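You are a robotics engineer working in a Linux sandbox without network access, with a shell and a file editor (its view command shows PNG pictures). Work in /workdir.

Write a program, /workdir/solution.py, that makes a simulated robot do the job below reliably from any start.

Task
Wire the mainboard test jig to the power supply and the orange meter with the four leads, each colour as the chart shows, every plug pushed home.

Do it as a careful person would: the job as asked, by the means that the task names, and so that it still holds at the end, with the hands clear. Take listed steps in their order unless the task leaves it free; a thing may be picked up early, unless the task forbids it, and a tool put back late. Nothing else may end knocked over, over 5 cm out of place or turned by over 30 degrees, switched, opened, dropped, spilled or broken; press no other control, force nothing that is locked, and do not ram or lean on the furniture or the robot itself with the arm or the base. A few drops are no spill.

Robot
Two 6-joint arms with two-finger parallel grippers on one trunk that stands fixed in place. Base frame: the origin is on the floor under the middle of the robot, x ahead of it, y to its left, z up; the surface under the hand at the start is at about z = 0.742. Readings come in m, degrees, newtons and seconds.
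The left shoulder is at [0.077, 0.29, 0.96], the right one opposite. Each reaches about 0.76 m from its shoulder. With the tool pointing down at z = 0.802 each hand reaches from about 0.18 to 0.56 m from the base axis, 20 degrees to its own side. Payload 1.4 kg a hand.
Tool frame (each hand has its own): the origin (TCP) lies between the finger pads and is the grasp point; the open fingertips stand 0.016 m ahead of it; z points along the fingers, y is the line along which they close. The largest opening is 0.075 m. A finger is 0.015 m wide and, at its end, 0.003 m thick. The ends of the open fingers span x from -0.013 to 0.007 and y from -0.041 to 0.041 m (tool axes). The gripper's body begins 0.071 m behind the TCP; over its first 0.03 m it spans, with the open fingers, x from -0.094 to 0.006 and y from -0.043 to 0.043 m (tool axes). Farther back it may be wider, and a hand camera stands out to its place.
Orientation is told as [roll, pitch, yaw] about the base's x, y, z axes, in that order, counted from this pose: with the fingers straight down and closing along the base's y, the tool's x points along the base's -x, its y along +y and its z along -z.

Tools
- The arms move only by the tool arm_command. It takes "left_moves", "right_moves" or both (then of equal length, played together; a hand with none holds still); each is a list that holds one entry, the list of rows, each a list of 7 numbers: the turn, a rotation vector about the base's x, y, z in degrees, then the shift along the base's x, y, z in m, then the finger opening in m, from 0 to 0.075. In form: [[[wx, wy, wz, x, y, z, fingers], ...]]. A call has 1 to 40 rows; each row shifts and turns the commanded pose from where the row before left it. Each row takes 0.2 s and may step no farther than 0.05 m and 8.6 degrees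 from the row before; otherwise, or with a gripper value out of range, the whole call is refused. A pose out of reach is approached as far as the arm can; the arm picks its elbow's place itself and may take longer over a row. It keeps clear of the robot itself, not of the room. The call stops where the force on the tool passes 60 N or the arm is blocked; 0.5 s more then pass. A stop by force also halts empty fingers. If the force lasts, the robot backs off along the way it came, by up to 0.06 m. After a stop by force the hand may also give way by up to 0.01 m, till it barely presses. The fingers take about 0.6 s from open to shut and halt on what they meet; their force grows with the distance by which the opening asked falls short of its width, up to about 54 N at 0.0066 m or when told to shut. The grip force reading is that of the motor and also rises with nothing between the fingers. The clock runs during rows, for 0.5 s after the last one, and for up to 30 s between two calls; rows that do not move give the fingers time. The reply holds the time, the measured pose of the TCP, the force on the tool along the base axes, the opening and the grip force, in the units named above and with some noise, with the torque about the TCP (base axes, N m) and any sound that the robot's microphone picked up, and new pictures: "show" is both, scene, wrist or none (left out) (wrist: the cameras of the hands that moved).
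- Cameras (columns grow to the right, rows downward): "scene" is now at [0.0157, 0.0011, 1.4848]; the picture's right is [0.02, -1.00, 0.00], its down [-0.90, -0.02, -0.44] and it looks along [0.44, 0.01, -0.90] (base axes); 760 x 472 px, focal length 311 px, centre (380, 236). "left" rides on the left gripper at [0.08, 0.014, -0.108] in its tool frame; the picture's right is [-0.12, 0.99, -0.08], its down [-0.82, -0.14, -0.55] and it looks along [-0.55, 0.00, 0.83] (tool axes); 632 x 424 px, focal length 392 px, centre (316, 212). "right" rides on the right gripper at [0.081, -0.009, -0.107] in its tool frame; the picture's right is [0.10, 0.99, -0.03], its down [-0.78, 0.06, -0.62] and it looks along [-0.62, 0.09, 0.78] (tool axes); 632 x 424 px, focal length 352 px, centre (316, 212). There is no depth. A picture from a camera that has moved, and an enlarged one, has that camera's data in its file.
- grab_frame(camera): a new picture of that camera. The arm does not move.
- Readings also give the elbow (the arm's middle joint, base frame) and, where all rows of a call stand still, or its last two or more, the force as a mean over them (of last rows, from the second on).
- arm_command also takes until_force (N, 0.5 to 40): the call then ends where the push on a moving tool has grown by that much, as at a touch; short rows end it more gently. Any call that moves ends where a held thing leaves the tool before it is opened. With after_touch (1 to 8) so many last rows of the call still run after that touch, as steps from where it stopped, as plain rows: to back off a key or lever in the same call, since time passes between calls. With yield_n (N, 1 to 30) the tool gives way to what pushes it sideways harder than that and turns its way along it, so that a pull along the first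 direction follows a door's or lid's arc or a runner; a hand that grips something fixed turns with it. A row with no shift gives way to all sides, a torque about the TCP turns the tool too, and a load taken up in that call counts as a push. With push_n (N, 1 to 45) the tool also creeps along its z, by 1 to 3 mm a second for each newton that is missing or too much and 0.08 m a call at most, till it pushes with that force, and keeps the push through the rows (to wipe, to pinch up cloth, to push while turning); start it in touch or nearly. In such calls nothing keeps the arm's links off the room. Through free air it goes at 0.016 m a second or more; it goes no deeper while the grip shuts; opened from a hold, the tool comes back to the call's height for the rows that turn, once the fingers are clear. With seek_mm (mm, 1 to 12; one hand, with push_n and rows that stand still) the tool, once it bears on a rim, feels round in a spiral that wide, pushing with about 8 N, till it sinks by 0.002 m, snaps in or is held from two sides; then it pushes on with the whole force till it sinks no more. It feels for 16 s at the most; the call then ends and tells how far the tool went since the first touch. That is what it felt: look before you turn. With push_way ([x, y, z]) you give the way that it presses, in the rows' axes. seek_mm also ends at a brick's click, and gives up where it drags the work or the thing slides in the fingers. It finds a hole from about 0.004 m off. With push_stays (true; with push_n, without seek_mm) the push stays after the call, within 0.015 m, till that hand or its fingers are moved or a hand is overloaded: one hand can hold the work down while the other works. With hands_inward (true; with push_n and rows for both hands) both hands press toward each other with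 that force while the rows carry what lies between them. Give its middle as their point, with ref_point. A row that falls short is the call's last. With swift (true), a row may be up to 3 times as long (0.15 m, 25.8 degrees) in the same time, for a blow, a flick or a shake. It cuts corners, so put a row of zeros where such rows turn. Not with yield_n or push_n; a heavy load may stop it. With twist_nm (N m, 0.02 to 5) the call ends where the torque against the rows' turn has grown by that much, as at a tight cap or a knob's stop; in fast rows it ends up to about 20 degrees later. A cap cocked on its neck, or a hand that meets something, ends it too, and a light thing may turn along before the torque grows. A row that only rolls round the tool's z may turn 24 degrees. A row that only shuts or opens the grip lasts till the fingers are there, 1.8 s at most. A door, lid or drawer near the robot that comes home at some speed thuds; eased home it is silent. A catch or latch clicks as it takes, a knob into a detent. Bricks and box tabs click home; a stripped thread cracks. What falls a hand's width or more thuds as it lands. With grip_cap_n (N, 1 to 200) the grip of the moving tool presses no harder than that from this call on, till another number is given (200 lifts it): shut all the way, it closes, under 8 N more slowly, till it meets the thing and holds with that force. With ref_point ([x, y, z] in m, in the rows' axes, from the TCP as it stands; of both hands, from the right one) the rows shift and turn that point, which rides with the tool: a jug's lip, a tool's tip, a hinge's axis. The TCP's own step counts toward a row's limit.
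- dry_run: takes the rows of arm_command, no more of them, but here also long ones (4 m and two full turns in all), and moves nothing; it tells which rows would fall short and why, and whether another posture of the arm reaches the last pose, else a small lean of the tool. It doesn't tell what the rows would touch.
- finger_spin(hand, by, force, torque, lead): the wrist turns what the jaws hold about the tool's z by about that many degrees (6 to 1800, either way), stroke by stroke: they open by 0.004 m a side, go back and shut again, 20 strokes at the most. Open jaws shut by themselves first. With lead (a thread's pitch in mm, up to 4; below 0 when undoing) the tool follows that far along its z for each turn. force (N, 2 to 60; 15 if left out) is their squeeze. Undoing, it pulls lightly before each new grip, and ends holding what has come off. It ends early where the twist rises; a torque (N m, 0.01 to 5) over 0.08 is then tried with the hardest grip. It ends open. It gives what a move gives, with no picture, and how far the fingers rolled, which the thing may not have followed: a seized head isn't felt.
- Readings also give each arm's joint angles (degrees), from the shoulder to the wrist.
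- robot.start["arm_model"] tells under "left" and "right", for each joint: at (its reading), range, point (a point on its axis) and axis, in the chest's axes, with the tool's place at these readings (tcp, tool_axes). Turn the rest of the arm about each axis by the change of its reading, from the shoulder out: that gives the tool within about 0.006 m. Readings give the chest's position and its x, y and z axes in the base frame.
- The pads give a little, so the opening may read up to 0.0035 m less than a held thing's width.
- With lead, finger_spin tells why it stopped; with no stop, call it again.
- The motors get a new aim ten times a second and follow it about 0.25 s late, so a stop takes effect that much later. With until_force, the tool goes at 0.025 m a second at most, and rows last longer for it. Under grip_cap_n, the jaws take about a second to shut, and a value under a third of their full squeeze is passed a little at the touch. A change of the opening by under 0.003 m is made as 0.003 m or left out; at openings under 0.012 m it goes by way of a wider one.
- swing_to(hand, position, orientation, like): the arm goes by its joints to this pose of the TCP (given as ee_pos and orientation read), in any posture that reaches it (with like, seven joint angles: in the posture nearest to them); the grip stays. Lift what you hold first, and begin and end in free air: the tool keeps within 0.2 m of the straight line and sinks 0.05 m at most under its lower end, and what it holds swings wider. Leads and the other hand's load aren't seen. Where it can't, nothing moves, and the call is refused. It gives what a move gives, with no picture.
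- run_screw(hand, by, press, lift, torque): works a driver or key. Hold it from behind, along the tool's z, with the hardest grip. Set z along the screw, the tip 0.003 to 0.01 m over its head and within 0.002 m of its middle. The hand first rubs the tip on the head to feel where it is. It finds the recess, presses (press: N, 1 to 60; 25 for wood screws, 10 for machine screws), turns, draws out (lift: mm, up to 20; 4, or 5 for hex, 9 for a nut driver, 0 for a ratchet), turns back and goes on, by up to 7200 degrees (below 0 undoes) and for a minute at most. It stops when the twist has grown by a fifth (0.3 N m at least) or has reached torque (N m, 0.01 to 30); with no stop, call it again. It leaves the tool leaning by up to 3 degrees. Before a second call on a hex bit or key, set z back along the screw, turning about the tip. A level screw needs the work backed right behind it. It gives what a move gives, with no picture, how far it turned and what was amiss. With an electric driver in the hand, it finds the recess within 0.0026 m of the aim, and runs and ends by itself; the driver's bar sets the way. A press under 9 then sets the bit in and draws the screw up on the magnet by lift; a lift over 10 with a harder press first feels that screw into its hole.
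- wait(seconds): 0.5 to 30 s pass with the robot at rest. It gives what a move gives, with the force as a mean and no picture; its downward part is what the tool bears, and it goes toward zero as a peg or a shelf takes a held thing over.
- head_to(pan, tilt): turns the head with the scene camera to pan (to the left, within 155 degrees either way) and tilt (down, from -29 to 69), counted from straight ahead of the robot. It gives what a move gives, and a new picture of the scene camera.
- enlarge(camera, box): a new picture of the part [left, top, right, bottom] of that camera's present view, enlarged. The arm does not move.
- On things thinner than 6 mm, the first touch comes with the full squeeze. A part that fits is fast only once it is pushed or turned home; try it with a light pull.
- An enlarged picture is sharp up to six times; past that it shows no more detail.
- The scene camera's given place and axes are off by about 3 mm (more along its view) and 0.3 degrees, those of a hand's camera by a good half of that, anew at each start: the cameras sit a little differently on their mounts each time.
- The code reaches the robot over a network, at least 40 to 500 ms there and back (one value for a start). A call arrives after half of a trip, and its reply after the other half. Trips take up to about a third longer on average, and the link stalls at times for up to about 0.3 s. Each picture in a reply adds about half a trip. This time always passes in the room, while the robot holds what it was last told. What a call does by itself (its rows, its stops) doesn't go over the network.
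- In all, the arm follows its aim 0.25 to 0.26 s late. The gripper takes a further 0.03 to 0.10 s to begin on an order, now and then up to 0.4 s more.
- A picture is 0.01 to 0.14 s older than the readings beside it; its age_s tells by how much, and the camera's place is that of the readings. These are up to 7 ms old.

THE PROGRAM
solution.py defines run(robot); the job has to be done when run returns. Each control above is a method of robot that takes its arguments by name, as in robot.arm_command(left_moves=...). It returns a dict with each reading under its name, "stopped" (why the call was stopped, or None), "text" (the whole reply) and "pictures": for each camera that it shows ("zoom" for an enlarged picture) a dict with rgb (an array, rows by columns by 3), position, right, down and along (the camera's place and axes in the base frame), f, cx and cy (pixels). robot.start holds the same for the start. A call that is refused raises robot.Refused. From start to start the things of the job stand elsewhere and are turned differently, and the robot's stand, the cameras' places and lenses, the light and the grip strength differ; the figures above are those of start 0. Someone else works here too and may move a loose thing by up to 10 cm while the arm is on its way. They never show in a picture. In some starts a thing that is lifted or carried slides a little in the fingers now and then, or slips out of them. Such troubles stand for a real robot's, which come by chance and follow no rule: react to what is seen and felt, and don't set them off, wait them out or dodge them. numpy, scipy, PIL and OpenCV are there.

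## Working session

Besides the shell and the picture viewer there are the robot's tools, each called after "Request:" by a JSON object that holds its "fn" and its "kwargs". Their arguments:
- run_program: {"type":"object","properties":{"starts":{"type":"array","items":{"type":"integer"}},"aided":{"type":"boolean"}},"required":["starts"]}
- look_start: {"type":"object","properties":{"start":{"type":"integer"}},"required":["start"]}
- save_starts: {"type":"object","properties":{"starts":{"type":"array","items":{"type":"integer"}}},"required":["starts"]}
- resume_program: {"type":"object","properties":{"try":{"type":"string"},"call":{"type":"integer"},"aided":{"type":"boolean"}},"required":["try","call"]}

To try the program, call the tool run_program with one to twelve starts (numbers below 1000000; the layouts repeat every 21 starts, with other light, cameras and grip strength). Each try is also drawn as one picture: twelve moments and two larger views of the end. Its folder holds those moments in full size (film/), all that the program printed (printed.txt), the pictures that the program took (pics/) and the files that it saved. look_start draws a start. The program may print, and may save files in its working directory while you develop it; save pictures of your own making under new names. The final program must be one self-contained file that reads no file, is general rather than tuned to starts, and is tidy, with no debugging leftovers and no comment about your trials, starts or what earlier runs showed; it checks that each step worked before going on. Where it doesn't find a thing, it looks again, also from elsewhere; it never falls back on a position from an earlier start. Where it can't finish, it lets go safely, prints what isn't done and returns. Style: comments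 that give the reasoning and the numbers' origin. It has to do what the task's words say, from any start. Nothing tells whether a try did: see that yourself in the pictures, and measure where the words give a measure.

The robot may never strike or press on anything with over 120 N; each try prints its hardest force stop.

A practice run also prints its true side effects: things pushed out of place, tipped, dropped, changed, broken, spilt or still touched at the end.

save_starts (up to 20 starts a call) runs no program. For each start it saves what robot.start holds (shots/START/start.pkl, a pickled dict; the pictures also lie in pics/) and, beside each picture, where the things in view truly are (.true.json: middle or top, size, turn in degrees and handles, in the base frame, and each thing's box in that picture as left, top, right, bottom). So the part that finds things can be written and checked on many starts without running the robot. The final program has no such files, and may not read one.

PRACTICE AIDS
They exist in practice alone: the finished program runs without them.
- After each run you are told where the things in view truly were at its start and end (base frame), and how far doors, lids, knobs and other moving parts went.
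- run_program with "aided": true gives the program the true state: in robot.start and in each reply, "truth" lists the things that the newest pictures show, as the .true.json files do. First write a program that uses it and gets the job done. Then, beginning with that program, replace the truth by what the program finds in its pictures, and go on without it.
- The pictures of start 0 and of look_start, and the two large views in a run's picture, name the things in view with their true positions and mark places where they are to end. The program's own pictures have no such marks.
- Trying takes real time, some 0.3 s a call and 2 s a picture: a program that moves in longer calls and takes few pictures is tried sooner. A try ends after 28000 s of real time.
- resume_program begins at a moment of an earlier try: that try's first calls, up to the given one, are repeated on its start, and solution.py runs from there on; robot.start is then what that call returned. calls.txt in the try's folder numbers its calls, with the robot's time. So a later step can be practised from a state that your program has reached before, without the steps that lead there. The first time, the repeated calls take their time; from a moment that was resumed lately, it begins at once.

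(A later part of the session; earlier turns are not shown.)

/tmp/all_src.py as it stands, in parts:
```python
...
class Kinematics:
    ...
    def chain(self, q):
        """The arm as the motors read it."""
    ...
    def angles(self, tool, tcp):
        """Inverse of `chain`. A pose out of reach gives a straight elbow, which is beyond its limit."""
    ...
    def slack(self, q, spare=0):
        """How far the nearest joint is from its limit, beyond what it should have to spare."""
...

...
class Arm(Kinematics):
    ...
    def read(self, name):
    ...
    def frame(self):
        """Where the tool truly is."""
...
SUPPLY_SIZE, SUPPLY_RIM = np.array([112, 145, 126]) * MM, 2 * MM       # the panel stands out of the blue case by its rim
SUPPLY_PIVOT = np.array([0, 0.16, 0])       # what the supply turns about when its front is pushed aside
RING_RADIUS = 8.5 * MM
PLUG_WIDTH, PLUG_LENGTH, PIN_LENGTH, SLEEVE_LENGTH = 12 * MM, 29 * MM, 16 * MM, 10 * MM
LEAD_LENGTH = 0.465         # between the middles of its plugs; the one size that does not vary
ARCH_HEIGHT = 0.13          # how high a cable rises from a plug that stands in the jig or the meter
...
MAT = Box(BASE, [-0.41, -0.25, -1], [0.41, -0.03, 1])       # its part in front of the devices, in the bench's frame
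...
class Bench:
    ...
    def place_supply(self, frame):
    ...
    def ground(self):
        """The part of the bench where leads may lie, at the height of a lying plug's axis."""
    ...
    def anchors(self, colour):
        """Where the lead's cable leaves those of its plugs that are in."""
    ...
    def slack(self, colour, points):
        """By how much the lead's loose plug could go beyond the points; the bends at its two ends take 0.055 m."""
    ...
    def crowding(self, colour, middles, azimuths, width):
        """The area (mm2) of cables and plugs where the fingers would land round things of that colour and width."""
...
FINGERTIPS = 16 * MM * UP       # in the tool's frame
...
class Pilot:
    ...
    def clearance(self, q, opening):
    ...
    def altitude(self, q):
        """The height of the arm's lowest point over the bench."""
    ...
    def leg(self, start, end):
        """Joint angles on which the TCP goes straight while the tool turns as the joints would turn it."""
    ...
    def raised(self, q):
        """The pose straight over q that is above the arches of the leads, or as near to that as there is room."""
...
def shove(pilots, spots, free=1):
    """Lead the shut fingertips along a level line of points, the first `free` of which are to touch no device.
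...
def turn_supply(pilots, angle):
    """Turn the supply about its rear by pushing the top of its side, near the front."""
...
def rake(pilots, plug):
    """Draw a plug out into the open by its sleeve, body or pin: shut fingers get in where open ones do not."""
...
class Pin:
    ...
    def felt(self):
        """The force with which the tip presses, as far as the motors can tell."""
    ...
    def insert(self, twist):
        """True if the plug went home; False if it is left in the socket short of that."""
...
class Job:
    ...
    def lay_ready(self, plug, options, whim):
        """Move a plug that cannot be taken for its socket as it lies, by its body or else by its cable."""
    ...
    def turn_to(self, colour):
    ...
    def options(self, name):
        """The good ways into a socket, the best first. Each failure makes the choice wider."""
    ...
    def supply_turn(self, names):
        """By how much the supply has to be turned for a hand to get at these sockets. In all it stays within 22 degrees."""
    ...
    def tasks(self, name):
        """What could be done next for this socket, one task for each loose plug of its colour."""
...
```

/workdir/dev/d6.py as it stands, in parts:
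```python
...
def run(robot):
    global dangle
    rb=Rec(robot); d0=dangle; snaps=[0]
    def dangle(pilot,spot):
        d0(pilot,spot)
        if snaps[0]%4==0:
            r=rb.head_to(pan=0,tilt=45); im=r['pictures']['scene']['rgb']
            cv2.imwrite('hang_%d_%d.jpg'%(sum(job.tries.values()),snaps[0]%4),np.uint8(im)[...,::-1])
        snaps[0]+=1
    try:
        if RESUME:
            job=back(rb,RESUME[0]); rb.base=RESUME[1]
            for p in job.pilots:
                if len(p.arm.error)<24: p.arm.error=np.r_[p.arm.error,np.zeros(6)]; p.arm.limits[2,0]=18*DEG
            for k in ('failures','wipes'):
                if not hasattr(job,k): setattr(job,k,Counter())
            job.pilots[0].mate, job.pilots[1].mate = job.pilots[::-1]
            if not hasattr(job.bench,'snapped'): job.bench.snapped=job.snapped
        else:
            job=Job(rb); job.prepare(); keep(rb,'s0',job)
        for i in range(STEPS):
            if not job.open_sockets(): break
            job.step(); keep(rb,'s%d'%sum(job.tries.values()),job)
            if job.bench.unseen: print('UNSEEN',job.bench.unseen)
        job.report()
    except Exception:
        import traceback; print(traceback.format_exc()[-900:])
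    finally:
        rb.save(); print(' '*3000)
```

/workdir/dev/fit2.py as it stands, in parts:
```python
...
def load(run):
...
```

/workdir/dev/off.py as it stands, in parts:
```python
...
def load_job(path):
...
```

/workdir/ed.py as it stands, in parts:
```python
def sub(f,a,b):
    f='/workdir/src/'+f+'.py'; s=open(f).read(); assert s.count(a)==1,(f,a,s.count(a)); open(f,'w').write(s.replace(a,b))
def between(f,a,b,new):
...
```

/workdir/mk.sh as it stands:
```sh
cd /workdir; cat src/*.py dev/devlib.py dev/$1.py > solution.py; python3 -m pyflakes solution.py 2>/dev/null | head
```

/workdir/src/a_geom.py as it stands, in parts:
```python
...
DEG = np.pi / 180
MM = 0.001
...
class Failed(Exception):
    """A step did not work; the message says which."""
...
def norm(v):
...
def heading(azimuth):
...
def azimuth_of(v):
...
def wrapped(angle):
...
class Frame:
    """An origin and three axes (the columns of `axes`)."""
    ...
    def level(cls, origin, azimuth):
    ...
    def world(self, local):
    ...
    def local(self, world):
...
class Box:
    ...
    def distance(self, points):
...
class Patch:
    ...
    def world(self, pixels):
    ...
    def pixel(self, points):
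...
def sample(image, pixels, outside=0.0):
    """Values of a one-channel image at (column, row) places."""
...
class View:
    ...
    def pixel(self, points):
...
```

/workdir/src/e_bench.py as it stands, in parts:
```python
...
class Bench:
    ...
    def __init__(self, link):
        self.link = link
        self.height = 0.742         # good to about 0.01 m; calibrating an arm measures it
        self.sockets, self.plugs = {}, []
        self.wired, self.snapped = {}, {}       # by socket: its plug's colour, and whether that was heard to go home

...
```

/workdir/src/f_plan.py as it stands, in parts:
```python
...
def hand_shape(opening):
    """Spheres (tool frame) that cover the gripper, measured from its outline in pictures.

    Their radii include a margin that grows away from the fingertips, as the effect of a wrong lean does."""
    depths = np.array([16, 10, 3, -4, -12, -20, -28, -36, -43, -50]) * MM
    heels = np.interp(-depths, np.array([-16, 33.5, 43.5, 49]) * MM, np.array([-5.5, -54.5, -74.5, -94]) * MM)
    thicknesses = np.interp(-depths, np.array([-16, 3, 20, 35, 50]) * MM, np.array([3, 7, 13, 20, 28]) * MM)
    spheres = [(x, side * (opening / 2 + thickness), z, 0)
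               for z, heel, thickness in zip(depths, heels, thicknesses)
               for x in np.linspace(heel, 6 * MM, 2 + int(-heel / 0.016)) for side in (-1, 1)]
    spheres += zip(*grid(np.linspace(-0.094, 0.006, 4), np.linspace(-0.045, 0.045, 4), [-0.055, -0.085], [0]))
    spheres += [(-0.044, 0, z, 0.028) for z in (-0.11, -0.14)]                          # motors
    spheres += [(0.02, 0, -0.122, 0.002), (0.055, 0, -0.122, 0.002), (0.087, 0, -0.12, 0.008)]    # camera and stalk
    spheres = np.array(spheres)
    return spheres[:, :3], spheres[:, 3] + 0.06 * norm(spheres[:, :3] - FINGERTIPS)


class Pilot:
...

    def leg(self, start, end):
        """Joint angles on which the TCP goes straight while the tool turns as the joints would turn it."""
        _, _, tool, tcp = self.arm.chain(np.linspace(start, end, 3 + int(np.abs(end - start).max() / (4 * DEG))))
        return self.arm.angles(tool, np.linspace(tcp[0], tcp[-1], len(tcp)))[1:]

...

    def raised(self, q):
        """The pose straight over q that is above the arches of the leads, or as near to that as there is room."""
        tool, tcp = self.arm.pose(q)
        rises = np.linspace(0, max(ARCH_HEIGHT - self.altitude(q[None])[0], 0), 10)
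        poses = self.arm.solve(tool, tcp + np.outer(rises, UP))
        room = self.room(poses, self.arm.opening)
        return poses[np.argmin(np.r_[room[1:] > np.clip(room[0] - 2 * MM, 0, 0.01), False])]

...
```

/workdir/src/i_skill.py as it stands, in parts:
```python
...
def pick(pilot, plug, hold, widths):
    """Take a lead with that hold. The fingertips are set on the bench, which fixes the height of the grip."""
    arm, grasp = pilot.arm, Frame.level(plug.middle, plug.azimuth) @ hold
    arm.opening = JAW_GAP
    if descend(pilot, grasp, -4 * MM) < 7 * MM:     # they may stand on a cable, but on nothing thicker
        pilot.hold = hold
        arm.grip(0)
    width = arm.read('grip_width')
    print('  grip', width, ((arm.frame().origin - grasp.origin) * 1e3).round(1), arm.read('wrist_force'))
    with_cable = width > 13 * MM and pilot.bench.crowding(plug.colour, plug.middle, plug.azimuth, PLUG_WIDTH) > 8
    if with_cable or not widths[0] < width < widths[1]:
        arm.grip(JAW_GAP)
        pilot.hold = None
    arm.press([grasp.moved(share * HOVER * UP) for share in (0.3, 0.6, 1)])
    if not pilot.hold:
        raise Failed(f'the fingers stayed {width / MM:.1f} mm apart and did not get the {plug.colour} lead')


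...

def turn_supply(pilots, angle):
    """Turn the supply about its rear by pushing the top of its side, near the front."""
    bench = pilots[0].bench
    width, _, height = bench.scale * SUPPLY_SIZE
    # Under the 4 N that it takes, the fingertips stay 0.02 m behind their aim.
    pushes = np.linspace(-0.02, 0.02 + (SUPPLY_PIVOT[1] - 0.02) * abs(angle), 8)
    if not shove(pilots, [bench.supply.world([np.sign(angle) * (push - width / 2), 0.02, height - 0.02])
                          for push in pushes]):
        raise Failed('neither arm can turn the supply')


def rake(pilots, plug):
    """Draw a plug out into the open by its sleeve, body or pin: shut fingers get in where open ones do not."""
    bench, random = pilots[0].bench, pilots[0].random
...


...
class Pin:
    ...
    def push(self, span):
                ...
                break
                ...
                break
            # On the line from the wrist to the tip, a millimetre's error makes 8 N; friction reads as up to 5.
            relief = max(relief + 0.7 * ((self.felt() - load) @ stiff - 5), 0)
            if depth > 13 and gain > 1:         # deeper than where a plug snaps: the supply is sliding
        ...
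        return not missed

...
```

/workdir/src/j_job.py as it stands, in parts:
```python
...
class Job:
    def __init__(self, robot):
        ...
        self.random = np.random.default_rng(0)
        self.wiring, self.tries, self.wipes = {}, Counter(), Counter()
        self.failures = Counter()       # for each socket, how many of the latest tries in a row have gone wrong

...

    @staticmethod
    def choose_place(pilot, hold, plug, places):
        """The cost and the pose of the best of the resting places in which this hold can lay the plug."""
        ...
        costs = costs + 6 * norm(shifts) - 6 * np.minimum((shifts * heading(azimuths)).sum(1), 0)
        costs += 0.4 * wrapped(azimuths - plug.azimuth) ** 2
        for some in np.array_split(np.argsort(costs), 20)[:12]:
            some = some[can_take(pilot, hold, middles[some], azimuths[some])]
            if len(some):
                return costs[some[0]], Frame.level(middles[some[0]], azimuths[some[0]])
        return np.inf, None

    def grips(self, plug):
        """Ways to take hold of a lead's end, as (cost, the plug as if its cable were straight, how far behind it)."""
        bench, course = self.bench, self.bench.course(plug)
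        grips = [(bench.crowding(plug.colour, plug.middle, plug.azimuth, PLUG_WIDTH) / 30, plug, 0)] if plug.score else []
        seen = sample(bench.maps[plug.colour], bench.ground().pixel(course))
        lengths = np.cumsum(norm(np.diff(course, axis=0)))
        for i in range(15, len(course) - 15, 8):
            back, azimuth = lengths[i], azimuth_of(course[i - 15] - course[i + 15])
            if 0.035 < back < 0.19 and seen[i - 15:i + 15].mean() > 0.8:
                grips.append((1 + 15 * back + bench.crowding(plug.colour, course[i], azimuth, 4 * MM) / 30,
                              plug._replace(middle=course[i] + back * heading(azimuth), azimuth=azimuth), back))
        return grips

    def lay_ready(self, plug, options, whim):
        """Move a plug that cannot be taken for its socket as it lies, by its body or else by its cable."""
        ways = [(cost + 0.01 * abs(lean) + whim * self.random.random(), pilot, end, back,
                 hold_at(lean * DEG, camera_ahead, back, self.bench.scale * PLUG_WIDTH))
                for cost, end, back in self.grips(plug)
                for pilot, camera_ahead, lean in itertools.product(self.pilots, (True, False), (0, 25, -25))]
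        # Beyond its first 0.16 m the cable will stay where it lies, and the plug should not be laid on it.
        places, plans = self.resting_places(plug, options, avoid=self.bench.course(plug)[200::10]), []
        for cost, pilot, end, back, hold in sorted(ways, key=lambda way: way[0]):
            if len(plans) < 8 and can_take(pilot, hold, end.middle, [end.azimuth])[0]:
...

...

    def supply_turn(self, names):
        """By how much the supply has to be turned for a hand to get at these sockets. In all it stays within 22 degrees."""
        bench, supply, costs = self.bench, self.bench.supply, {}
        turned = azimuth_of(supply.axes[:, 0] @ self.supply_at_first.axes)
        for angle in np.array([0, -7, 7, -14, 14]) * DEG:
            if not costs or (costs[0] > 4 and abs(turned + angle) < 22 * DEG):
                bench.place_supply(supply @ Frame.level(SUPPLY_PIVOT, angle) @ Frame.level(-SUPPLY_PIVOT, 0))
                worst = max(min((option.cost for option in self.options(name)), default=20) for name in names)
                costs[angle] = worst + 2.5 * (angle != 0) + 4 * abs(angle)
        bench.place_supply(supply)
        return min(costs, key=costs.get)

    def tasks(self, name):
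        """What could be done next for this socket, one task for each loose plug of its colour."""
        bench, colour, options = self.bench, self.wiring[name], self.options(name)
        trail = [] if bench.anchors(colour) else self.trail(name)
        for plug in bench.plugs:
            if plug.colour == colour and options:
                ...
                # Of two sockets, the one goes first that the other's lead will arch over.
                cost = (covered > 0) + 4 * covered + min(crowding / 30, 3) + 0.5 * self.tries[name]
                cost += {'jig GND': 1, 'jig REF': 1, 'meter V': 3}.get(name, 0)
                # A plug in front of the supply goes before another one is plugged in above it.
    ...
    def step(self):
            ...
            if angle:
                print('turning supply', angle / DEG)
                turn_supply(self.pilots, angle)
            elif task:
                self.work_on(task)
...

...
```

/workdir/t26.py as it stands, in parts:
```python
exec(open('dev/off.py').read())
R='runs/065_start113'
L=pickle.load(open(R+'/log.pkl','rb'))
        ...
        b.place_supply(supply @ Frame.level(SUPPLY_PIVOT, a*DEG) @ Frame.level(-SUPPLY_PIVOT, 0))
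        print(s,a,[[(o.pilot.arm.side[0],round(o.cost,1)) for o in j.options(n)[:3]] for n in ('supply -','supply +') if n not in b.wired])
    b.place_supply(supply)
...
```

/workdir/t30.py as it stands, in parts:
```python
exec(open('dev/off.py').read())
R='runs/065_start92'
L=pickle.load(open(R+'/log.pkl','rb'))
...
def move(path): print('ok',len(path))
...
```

```bash
cd /workdir && cat > /tmp/e.py <<'EOF'
import sys; sys.path.insert(0,'/workdir')
from ed import *
between('f_plan','    def leg(self','    def raised(','''    def leg(self, start, end, straight):
        """Joint angles on which the tool turns as the joints would turn it, while the TCP may be made to go straight."""
        path = np.linspace(start, end, 3 + int(np.abs(end - start).max() / (4 * DEG)))
        if straight:
            _, _, tool, tcp = self.arm.chain(path)
            path = self.arm.angles(tool, np.linspace(tcp[0], tcp[-1], len(tcp)))
        return path[1:]

    def go(self, goal, margin=0.02):
        """Go straight if that is free, else by way of a point that is sought ever farther from the middle.

        Straight legs drag a lead about the least, but a wrist that is bent far aside cannot always follow them."""
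        arm, start = self.arm, self.arm.q
        ends = np.array([start, goal])
        margin = min(margin, self.clearance(ends, arm.opening).min() - 2 * MM)
        floor = min(ARCH_HEIGHT, *self.altitude(ends)) - 0.02
        for straight, spread in itertools.product([True, False] * 2, np.linspace(0, 1, 150)):
            via = ends.mean(0) + spread * self.random.normal(0, 0.4, 6)
            if straight:
                middle = arm.chain(ends).tcp.mean(0) + spread * self.random.normal([0, 0, 0.1], [0.12, 0.12, 0.06])
                via = arm.angles(arm.chain(via).tool, middle)
            path = np.vstack([self.leg(start, via, straight), self.leg(via, goal, straight)])
            if (np.abs(np.diff(path, axis=0)).max() < 12 * DEG and
                    arm.slack(path).min() > min(0, arm.slack(start) - DEG) and
                    self.altitude(path).min() > floor and self.clearance(path, arm.opening).min() > margin):
                return arm.move(path)
        raise Failed(f'no free way was found for the {arm.side} arm')

''')
sub('f_plan','''    spheres += [(0.02, 0, -0.122, 0.002), (0.055, 0, -0.122, 0.002), (0.087, 0, -0.12, 0.008)]    # camera and stalk
''','''    spheres += [(x, 0, -0.122, 0.002) for x in (0.02, 0.055)]                           # the camera's stalk
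    spheres += [(0.087, y, -0.12, 0.008) for y in (-0.009, 0.009)]                      # camera
''')
sub('i_skill','''            # On the line from the wrist to the tip, a millimetre's error makes 8 N; friction reads as up to 5.
            relief = max(relief + 0.7 * ((self.felt() - load) @ stiff - 5), 0)''','''            # On the line from the wrist to the tip, a millimetre's error makes 8 N; friction reads as up to 12.
            relief = max(relief + 0.7 * ((self.felt() - load) @ stiff - 12), 0)''')
# misses
sub('i_skill','''    if not pilot.hold:
        raise Failed(f'the fingers stayed''','''    if not pilot.hold:
        pilot.bench.misses.append(grasp.world(FINGERTIPS))
        raise Failed(f'the fingers stayed''')
sub('e_bench','''        self.wired, self.snapped = {}, {} ''','''        self.misses = []            # the places where a grip has failed
        self.wired, self.snapped = {}, {} ''')
between('j_job','    def grips(self','    def lay_ready(','''    def grips(self, plug):
        """Ways to take hold of a lead's end, as (cost, the plug as if its cable were straight, how far behind it)."""
        bench, course = self.bench, self.bench.course(plug)

        def cost(point, azimuth, width):
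            misses = sum(norm(miss - point) < 0.02 for miss in bench.misses)
            return bench.crowding(plug.colour, point, azimuth, width) / 30 + 3 * misses

        grips = [(cost(plug.middle, plug.azimuth, PLUG_WIDTH), plug, 0)] if plug.score else []
        seen = sample(bench.maps[plug.colour], bench.ground().pixel(course))
        lengths = np.cumsum(norm(np.diff(course, axis=0)))
        # What is missing of a lead whose plug does not show may hang over the bench's edge. An arch takes up 0.045 m.
        missing = LEAD_LENGTH - 0.045 * len(bench.anchors(plug.colour)) - lengths.max(initial=0)
        hidden = 0 if plug.score else np.clip(missing, 0, 0.12)
        for i in range(15, len(course) - 15, 8):
            back, azimuth = lengths[i] + hidden, azimuth_of(course[i - 15] - course[i + 15])
            if 0.035 < lengths[i] < 0.19 and seen[i - 15:i + 15].mean() > 0.8:
                grips.append((1 + 15 * back + cost(course[i], azimuth, 4 * MM),
                              plug._replace(middle=course[i] + back * heading(azimuth), azimuth=azimuth), back))
        return grips

''')
sub('j_job','''    @staticmethod
    def choose_place(pilot, hold, plug, places):''','''    def choose_place(self, pilot, hold, plug, places):''')
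sub('j_job','''        costs += 0.4 * wrapped(azimuths - plug.azimuth) ** 2
''','''        costs += 0.4 * wrapped(azimuths - plug.azimuth) ** 2
        held = middles + hold.origin[0] * heading(azimuths)
        costs += 60 * np.maximum(0.02 + MAT.distance(self.bench.frame.local(held)), 0)
        costs += 100 * np.maximum(-hold.origin[0] - self.bench.slack(plug.colour, held), 0)
''')
sub('j_job','''min(crowding / 30, 3) + 0.5 * self.tries[name]
''','''min(crowding / 30, 3) + 0.5 * self.tries[name] + self.failures[name]
''')
between('i_skill','def turn_supply(','def rake(','''def turn_supply(pilots, angle):
    """Turn the supply about its rear by pushing its side near the front, as low as may be so that it does not tip."""
    bench = pilots[0].bench
    # Under the 4 N that it takes, the fingertips stay 0.025 m behind their aim.
    pushes = np.linspace(-0.02, 0.025 + SUPPLY_PIVOT[1] * abs(angle), 8) - bench.scale * SUPPLY_SIZE[0] / 2
    if not any(shove(pilots, [bench.supply.world([np.sign(angle) * push, 0.012, height]) for push in pushes])
               for height in (0.04, 0.07, 0.1)):
        raise Failed('neither arm can turn the supply')


''')
between('j_job','    def supply_turn(','    def tasks(','''    def supply_turn(self, names):
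        """By how much the supply has to be turned for a hand to get at these sockets.

        In all it stays within 22 degrees and 0.04 m of where it stood, clear of the 30 and 0.05 that are allowed."""
        bench, supply, first, costs = self.bench, self.bench.supply, self.supply_at_first, {}
        middle = SUPPLY_SIZE * [0, 0.5, 0]
        for angle in np.array([0, -7, 7, -14, 14]) * DEG:
            bench.place_supply(supply @ Frame.level(SUPPLY_PIVOT, angle) @ Frame.level(-SUPPLY_PIVOT, 0))
            turned = abs(azimuth_of(bench.supply.axes[:, 0] @ first.axes))
            shifted = norm(bench.supply.world(middle) - first.world(middle))
            if not costs or (costs[0] > 4 and self.turns < 5 and turned < 22 * DEG and shifted < 0.04):
                worst = max(min((option.cost for option in self.options(name)), default=20) for name in names)
                costs[angle] = worst + 2.5 * (angle != 0) + 4 * abs(angle)
        bench.place_supply(supply)
        return min(costs, key=costs.get)

''')
sub('j_job','''        self.wiring, self.tries, self.wipes = {}, Counter(), Counter()
''','''        self.wiring, self.tries, self.wipes, self.turns = {}, Counter(), Counter(), 0
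''')
sub('j_job','''                print('turning supply', angle / DEG)
''','''                print('turning supply', angle / DEG)
                self.turns += 1
''')
EOF
python3 /tmp/e.py; cat ed.py; python3 t30.py | tail -1; cat src/a_geom.py | sed -n 1,170p
```

```text
def sub(f,a,b):
    f='/workdir/src/'+f+'.py'; s=open(f).read(); assert s.count(a)==1,(f,a,s.count(a)); open(f,'w').write(s.replace(a,b))
def between(f,a,b,new):
    f='/workdir/src/'+f+'.py'; s=open(f).read(); i=s.index(a); j=s.index(b,i) if b else len(s); open(f,'w').write(s[:i]+new+s[j:])
 [0. 0. 0. 0. 0. 0. 0.]]
"""Wire the test jig to the power supply and the meter with four banana leads.

Lengths are in metres, forces in newtons and angles in radians unless a name says otherwise.
"""
import itertools
from collections import Counter, namedtuple

import cv2
import numpy as np
from scipy import ndimage, sparse
from scipy.optimize import least_squares, minimize
from scipy.sparse.csgraph import dijkstra
from scipy.spatial.transform import Rotation

DEG = np.pi / 180
MM = 0.001
UP = np.array([0.0, 0.0, 1.0])


class Failed(Exception):
    """A step did not work; the message says which."""


# ---------------------------------------------------------------- geometry

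def norm(v):
    return np.linalg.norm(v, axis=-1)


def unit(v):
    return np.asarray(v, float) / norm(v)[..., None]


def heading(azimuth):
    return np.stack([np.cos(azimuth), np.sin(azimuth), 0 * azimuth], -1)


def azimuth_of(v):
    return np.arctan2(v[..., 1], v[..., 0])


def wrapped(angle):
    return (angle + np.pi) % (2 * np.pi) - np.pi


def turn(axis, angle=1.0):
    """Rotation matrices about one axis; `angle` may be an array."""
    vectors = np.multiply.outer(angle, np.asarray(axis, float))
    return Rotation.from_rotvec(vectors.reshape(-1, 3)).as_matrix().reshape(vectors.shape + (3,))


def rotation_vector(matrix):
    return Rotation.from_matrix(matrix).as_rotvec()


def apply(matrix, v):
    return np.einsum('...ij,...j->...i', matrix, v)


def grid(*ranges):
    """Every combination of the given values, as one flat array for each range."""
    return [values.ravel() for values in np.meshgrid(*ranges, indexing='ij')]


class Frame:
    """An origin and three axes (the columns of `axes`)."""

    def __init__(self, origin, axes):
        self.origin, self.axes = np.asarray(origin, float), np.asarray(axes, float)

    @classmethod
    def level(cls, origin, azimuth):
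        return cls(origin, turn(UP, azimuth))

    def world(self, local):
        return self.origin + np.asarray(local) @ self.axes.T

    def local(self, world):
        return (np.asarray(world) - self.origin) @ self.axes

    def moved(self, shift):
        return Frame(self.origin + shift, self.axes)

    def inverse(self):
        return Frame(self.local(np.zeros(3)), self.axes.T)

    def __matmul__(self, inner):
        return Frame(self.world(inner.origin), self.axes @ inner.axes)


class Box:
    """The space between two corners in a frame."""

    def __init__(self, frame, low, high):
        self.frame, self.low, self.high = frame, np.asarray(low, float), np.asarray(high, float)

    def distance(self, points):
        beyond = np.abs(self.frame.local(points) - (self.low + self.high) / 2) - (self.high - self.low) / 2
        return norm(np.maximum(beyond, 0)) + np.minimum(beyond.max(-1), 0)

    def corners(self):
        return self.frame.world(list(itertools.product(*zip(self.low, self.high))))


class Patch:
    """A pixel grid on a frame's x-y plane: columns run along x, rows against y."""

    def __init__(self, frame, x_range, y_range, pitch):
        self.frame, self.pitch = frame, pitch
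        self.corner = np.array([x_range[0], y_range[1]])
        self.shape = (int(np.ptp(y_range) / pitch) + 1, int(np.ptp(x_range) / pitch) + 1)

    def world(self, pixels):
        flat = self.corner + np.asarray(pixels) * [self.pitch, -self.pitch]
        return self.frame.origin + flat @ self.frame.axes[:, :2].T

    def pixel(self, points):
        return (self.frame.local(points)[..., :2] - self.corner) / [self.pitch, -self.pitch]

    def points(self):
        return self.world(np.stack(np.meshgrid(np.arange(self.shape[1]), np.arange(self.shape[0])), -1))


def sample(image, pixels, outside=0.0):
    """Values of a one-channel image at (column, row) places."""
    return ndimage.map_coordinates(image, [pixels[..., 1], pixels[..., 0]], order=1, cval=outside)


class View:
    """A picture and the pinhole camera that took it."""

    def __init__(self, picture):
        self.rgb, self.focal = np.asarray(picture['rgb'], np.uint8), picture['f']
        # The camera data count from a pixel's corner, arrays from its middle.
        self.centre = np.array([picture['cx'], picture['cy']]) - 0.5
        self.frame = Frame(picture['position'], np.transpose([picture[k] for k in ('right', 'down', 'along')]))

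    def pixel(self, points):
        local = self.frame.local(points)
        return self.centre + self.focal * local[..., :2] / np.maximum(local[..., 2:], 1e-4)

    def ray(self, pixels):
        flat = (np.asarray(pixels) - self.centre) / self.focal
        return unit(flat @ self.frame.axes[:, :2].T + self.frame.axes[:, 2])

    def inset(self, pixels):
        """How far the pixels lie inside the picture's border."""
        return np.minimum(pixels, np.array(self.rgb.shape[1::-1]) - 1 - pixels).min(-1)


def pierce(origin, rays, plane):
    """Where rays from `origin` meet the x-y plane of the frame `plane`."""
    normal = plane.axes[:, 2]
    return origin + rays * (((plane.origin - origin) @ normal) / (rays @ normal))[..., None]


def rectify(views, patch):
    """The patch seen square on, each pixel from the sharpest view that shows it; black where none does."""
    points = patch.points()
    image, best = np.zeros(patch.shape + (3,), np.uint8), np.zeros(patch.shape)
    for view in views:
        pixels = view.pixel(points).astype(np.float32)
        inset = view.inset(pixels)
        rank = np.where(inset > 2, view.focal + inset, 0)
        better = rank > best
        image[better] = cv2.remap(view.rgb, pixels, None, cv2.INTER_LINEAR)[better]
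        best = np.maximum(best, rank)
    return image

Traceback (most recent call last):
  File "/workdir/t30.py", line 12, in <module>
    path=p.leg(arm.q,goal); print(np.degrees(path).round(),p.clearance(path,0))
TypeError: Pilot.leg() missing 1 required positional argument: 'straight'
```

```bash
cd /workdir && cat > /tmp/e.py <<'EOF'
import sys; sys.path.insert(0,'/workdir')
from ed import *
between('j_job','    def supply_turn(','    def tasks(','''    def supply_turn(self, names):
        """By how much the supply has to be turned for a hand to get at these sockets.

        In all it stays within 22 degrees and 0.044 m of where it stood, clear of the 30 and 0.05 that are allowed."""
        bench, supply, first, costs = self.bench, self.bench.supply, self.supply_at_first, {}
        middle = SUPPLY_SIZE * [0, 0.5, 0]
        for angle in np.array([0, -4, 4, -8, 8, -14, 14]) * DEG:
            bench.place_supply(supply @ Frame.level(SUPPLY_PIVOT, angle) @ Frame.level(-SUPPLY_PIVOT, 0))
            turned = abs(azimuth_of(bench.supply.axes[:, 0] @ first.axes))
            shifted = norm(bench.supply.world(middle) - first.world(middle))
            if not costs or (costs[0] > 4 and self.turns < 5 and turned < 22 * DEG and shifted < 0.044):
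                worst = max(min((option.cost for option in self.options(name)), default=20) for name in names)
                costs[angle] = worst + (angle != 0) * (2.5 + 4 * abs(angle) + 300 * max(shifted - 0.03, 0))
        bench.place_supply(supply)
        return min(costs, key=costs.get)

''')
sub('i_skill','''    # Under the 4 N that it takes, the fingertips stay 0.025 m behind their aim.
    pushes = np.linspace(-0.02, 0.025 +''','''    # Under the 4 N that it takes, the fingertips stay about 0.018 m behind their aim.
    pushes = np.linspace(-0.02, 0.018 +''')
sub('e_bench','SUPPLY_PIVOT = np.array([0, 0.16, 0])','SUPPLY_PIVOT = np.array([0, 0.18, 0])')
EOF
python3 /tmp/e.py; sed -i 's/p.leg(arm.q,goal)/p.leg(arm.q,goal,True)/' t30.py; time python3 t30.py | tail -1
cat > t31.py <<'EOF'
exec(open('dev/off.py').read())
import re
def state(R,s):
    L=pickle.load(open(R+'/log.pkl','rb')); t=open(R+'/printed.txt').read()
    c=int(re.search(r'KEPT %s at call (\d+)'%s,t)[1])
    j=load_job(R+'/%s.pkl'%s); j.link.readings=[r for n,a,r in L[:c+1] if 'left_ee_pos' in r][-1]
    j.link.snaps=j.link.pops=0
    if not hasattr(j,'turns'): j.turns=0; j.bench.misses=[]
    return j
if __name__=='__main__':
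    new=hand_shape
    def old(o):
        c,r=new(o); c=c.copy(); c[-2:,1]=0; return c,r
    for n in (105,106,107,108,109,110,111,112,113,114,94):
        R=(glob.glob('runs/065_start%d'%n)+glob.glob('runs/063_start%d'%n))[0]
        j=state(R,'s0'); out=[]
        for hand_shape in (old,new):
            out.append([round(float(min((o.cost for o in j.options(k)),default=20)),1) for k in j.wiring])
        print(n,out)
EOF
python3 t31.py
```

```text
ok 17
105 [[1.8, 1.9, 0.3, 0.2, 0.2, 0.1, 0.4, 0.4], [1.8, 1.9, 0.3, 0.2, 0.2, 0.1, 0.4, 0.4]]
106 [[0.3, 0.2, 0.1, 0.1, 0.2, 0.2, 0.3, 0.3], [0.3, 0.2, 0.1, 0.1, 0.2, 0.2, 0.3, 0.3]]
107 [[0.3, 0.2, 0.2, 0.2, 0.2, 0.2, 0.3, 0.3], [0.3, 0.2, 0.2, 0.2, 0.2, 0.2, 0.3, 0.3]]
108 [[0.4, 0.3, 0.2, 0.2, 0.2, 0.2, 0.4, 0.4], [0.4, 0.3, 0.2, 0.2, 0.2, 0.2, 0.4, 0.4]]
109 [[0.1, 0.2, 0.2, 0.2, 0.2, 0.2, 0.4, 0.4], [0.1, 0.2, 0.2, 0.2, 0.2, 0.2, 0.4, 0.4]]
110 [[0.3, 0.1, 0.2, 0.2, 0.2, 0.2, 0.3, 0.3], [0.3, 0.1, 0.2, 0.2, 0.2, 0.2, 0.3, 0.3]]
111 [[0.4, 0.3, 0.5, 0.2, 0.2, 0.2, 0.3, 0.3], [0.4, 0.3, 0.5, 0.2, 0.2, 0.2, 0.3, 0.3]]
112 [[0.2, 0.2, 0.2, 0.2, 0.2, 0.2, 0.4, 0.4], [0.2, 0.2, 0.2, 0.2, 0.2, 0.2, 0.4, 0.4]]
113 [[11.7, 2.3, 0.3, 0.3, 0.1, 0.1, 0.4, 0.4], [20.0, 2.3, 0.3, 0.3, 0.1, 0.1, 0.4, 0.4]]
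114 [[0.1, 0.0, 0.2, 0.2, 0.2, 0.2, 0.3, 0.4], [0.1, 0.0, 0.2, 0.2, 0.2, 0.2, 0.3, 0.4]]
94 [[0.1, 0.0, 0.1, 0.2, 0.2, 0.1, 0.4, 0.4], [0.1, 0.0, 0.1, 0.2, 0.2, 0.1, 0.4, 0.4]]
real	0m3.303s
user	0m3.440s
sys	0m0.058s
```

```bash
cd /workdir && cat > t32.py <<'EOF'
s=open('t31.py').read(); exec(s[:s.index("if __name__")])
class Done(Exception): pass
def pick(pilot,plug,hold,w):
    g=Frame.level(plug.middle,plug.azimuth)@hold; print('   grip at',pilot.bench.frame.local(g.origin).round(3)); pilot.bench.misses.append(g.world(FINGERTIPS))
def lay_down(pilot,place): pass
def rake(*a): pass
for R,s,n in (('runs/065_start92','s9','supply -'),('runs/065_start92','s13','supply -'),('runs/065_start92','s14','supply -'),('runs/065_start92','s16','supply -'),('runs/065_start110','s6','supply +')):
    j=state(R,s); print(R,s)
    for k in range(3):
        o=j.options(n) or j.options('supply +'); j.turn_to(j.wiring[n])
        j.lay_ready([p for p in j.bench.plugs if p.colour==j.wiring[n]][0],o,0.3+k)
j=state('runs/065_start113','s5'); print(j.supply_turn(['supply -','supply +'])/DEG)
j=state('runs/065_start92','s10'); print(j.supply_turn(['supply -','supply +'])/DEG)
EOF
python3 t32.py
```

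```text
runs/065_start92 s9
  stage left 8.83 0.164 [-0.03  -0.359 -0.089 -0.11 ] -132 98
   grip at [-0.083 -0.197  0.02 ]
  stage left 10.48 0.184 [-0.044 -0.363 -0.108 -0.086] -136 98
   grip at [-0.09  -0.177  0.02 ]
  stage left 9.18 0.229 [-0.067 -0.367 -0.073 -0.206] -144 158
   grip at [-0.091 -0.139  0.016]
runs/065_start92 s13
  rake
  rake
  rake
runs/065_start92 s14
  stage left 7.42 0.137 [-0.139 -0.302 -0.132 -0.136] -147 126
   grip at [-0.147 -0.158  0.02 ]
  stage left 11.3 0.137 [-0.139 -0.302 -0.127 -0.125] -147 126
   grip at [-0.147 -0.158  0.02 ]
  stage left 15.2 0.137 [-0.139 -0.302 -0.125 -0.128] -147 126
   grip at [-0.147 -0.158  0.02 ]
runs/065_start92 s16
  stage left 6.93 0.174 [ 0.014 -0.336 -0.028 -0.178] -126 157
   grip at [-0.056 -0.177  0.016]
  stage left 7.84 0.199 [ 0.055 -0.311 -0.024 -0.193] -110 157
   grip at [-0.072 -0.158  0.016]
  stage left 7.9 0.135 [-0.063 -0.35  -0.021 -0.113] -152 77
   grip at [-0.056 -0.208  0.02 ]
runs/065_start110 s6
  stage left 5.77 0 [-0.276 -0.144 -0.332 -0.124] 84 44
   grip at [-0.276 -0.144  0.016]
  stage left 7.16 0.156 [-0.231 -0.235 -0.175 -0.093] 138 44
   grip at [-0.13  -0.116  0.016]
  stage left 7.65 0.095 [-0.273 -0.168 -0.352 -0.135] 101 44
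   grip at [-0.187 -0.148  0.02 ]
14.0
8.0
```

```bash
cd /workdir && python3 - <<'EOF'
s=open('dev/d6.py').read()
s=s.replace("""            if not hasattr(job.bench,'snapped')""","""            if not hasattr(job,'turns'): job.turns=0; job.bench.misses=[]
            if not hasattr(job.bench,'snapped')""")
open('dev/d6.py','w').write(s)
EOF
bash mk.sh d6
```

```text
(no output)
```

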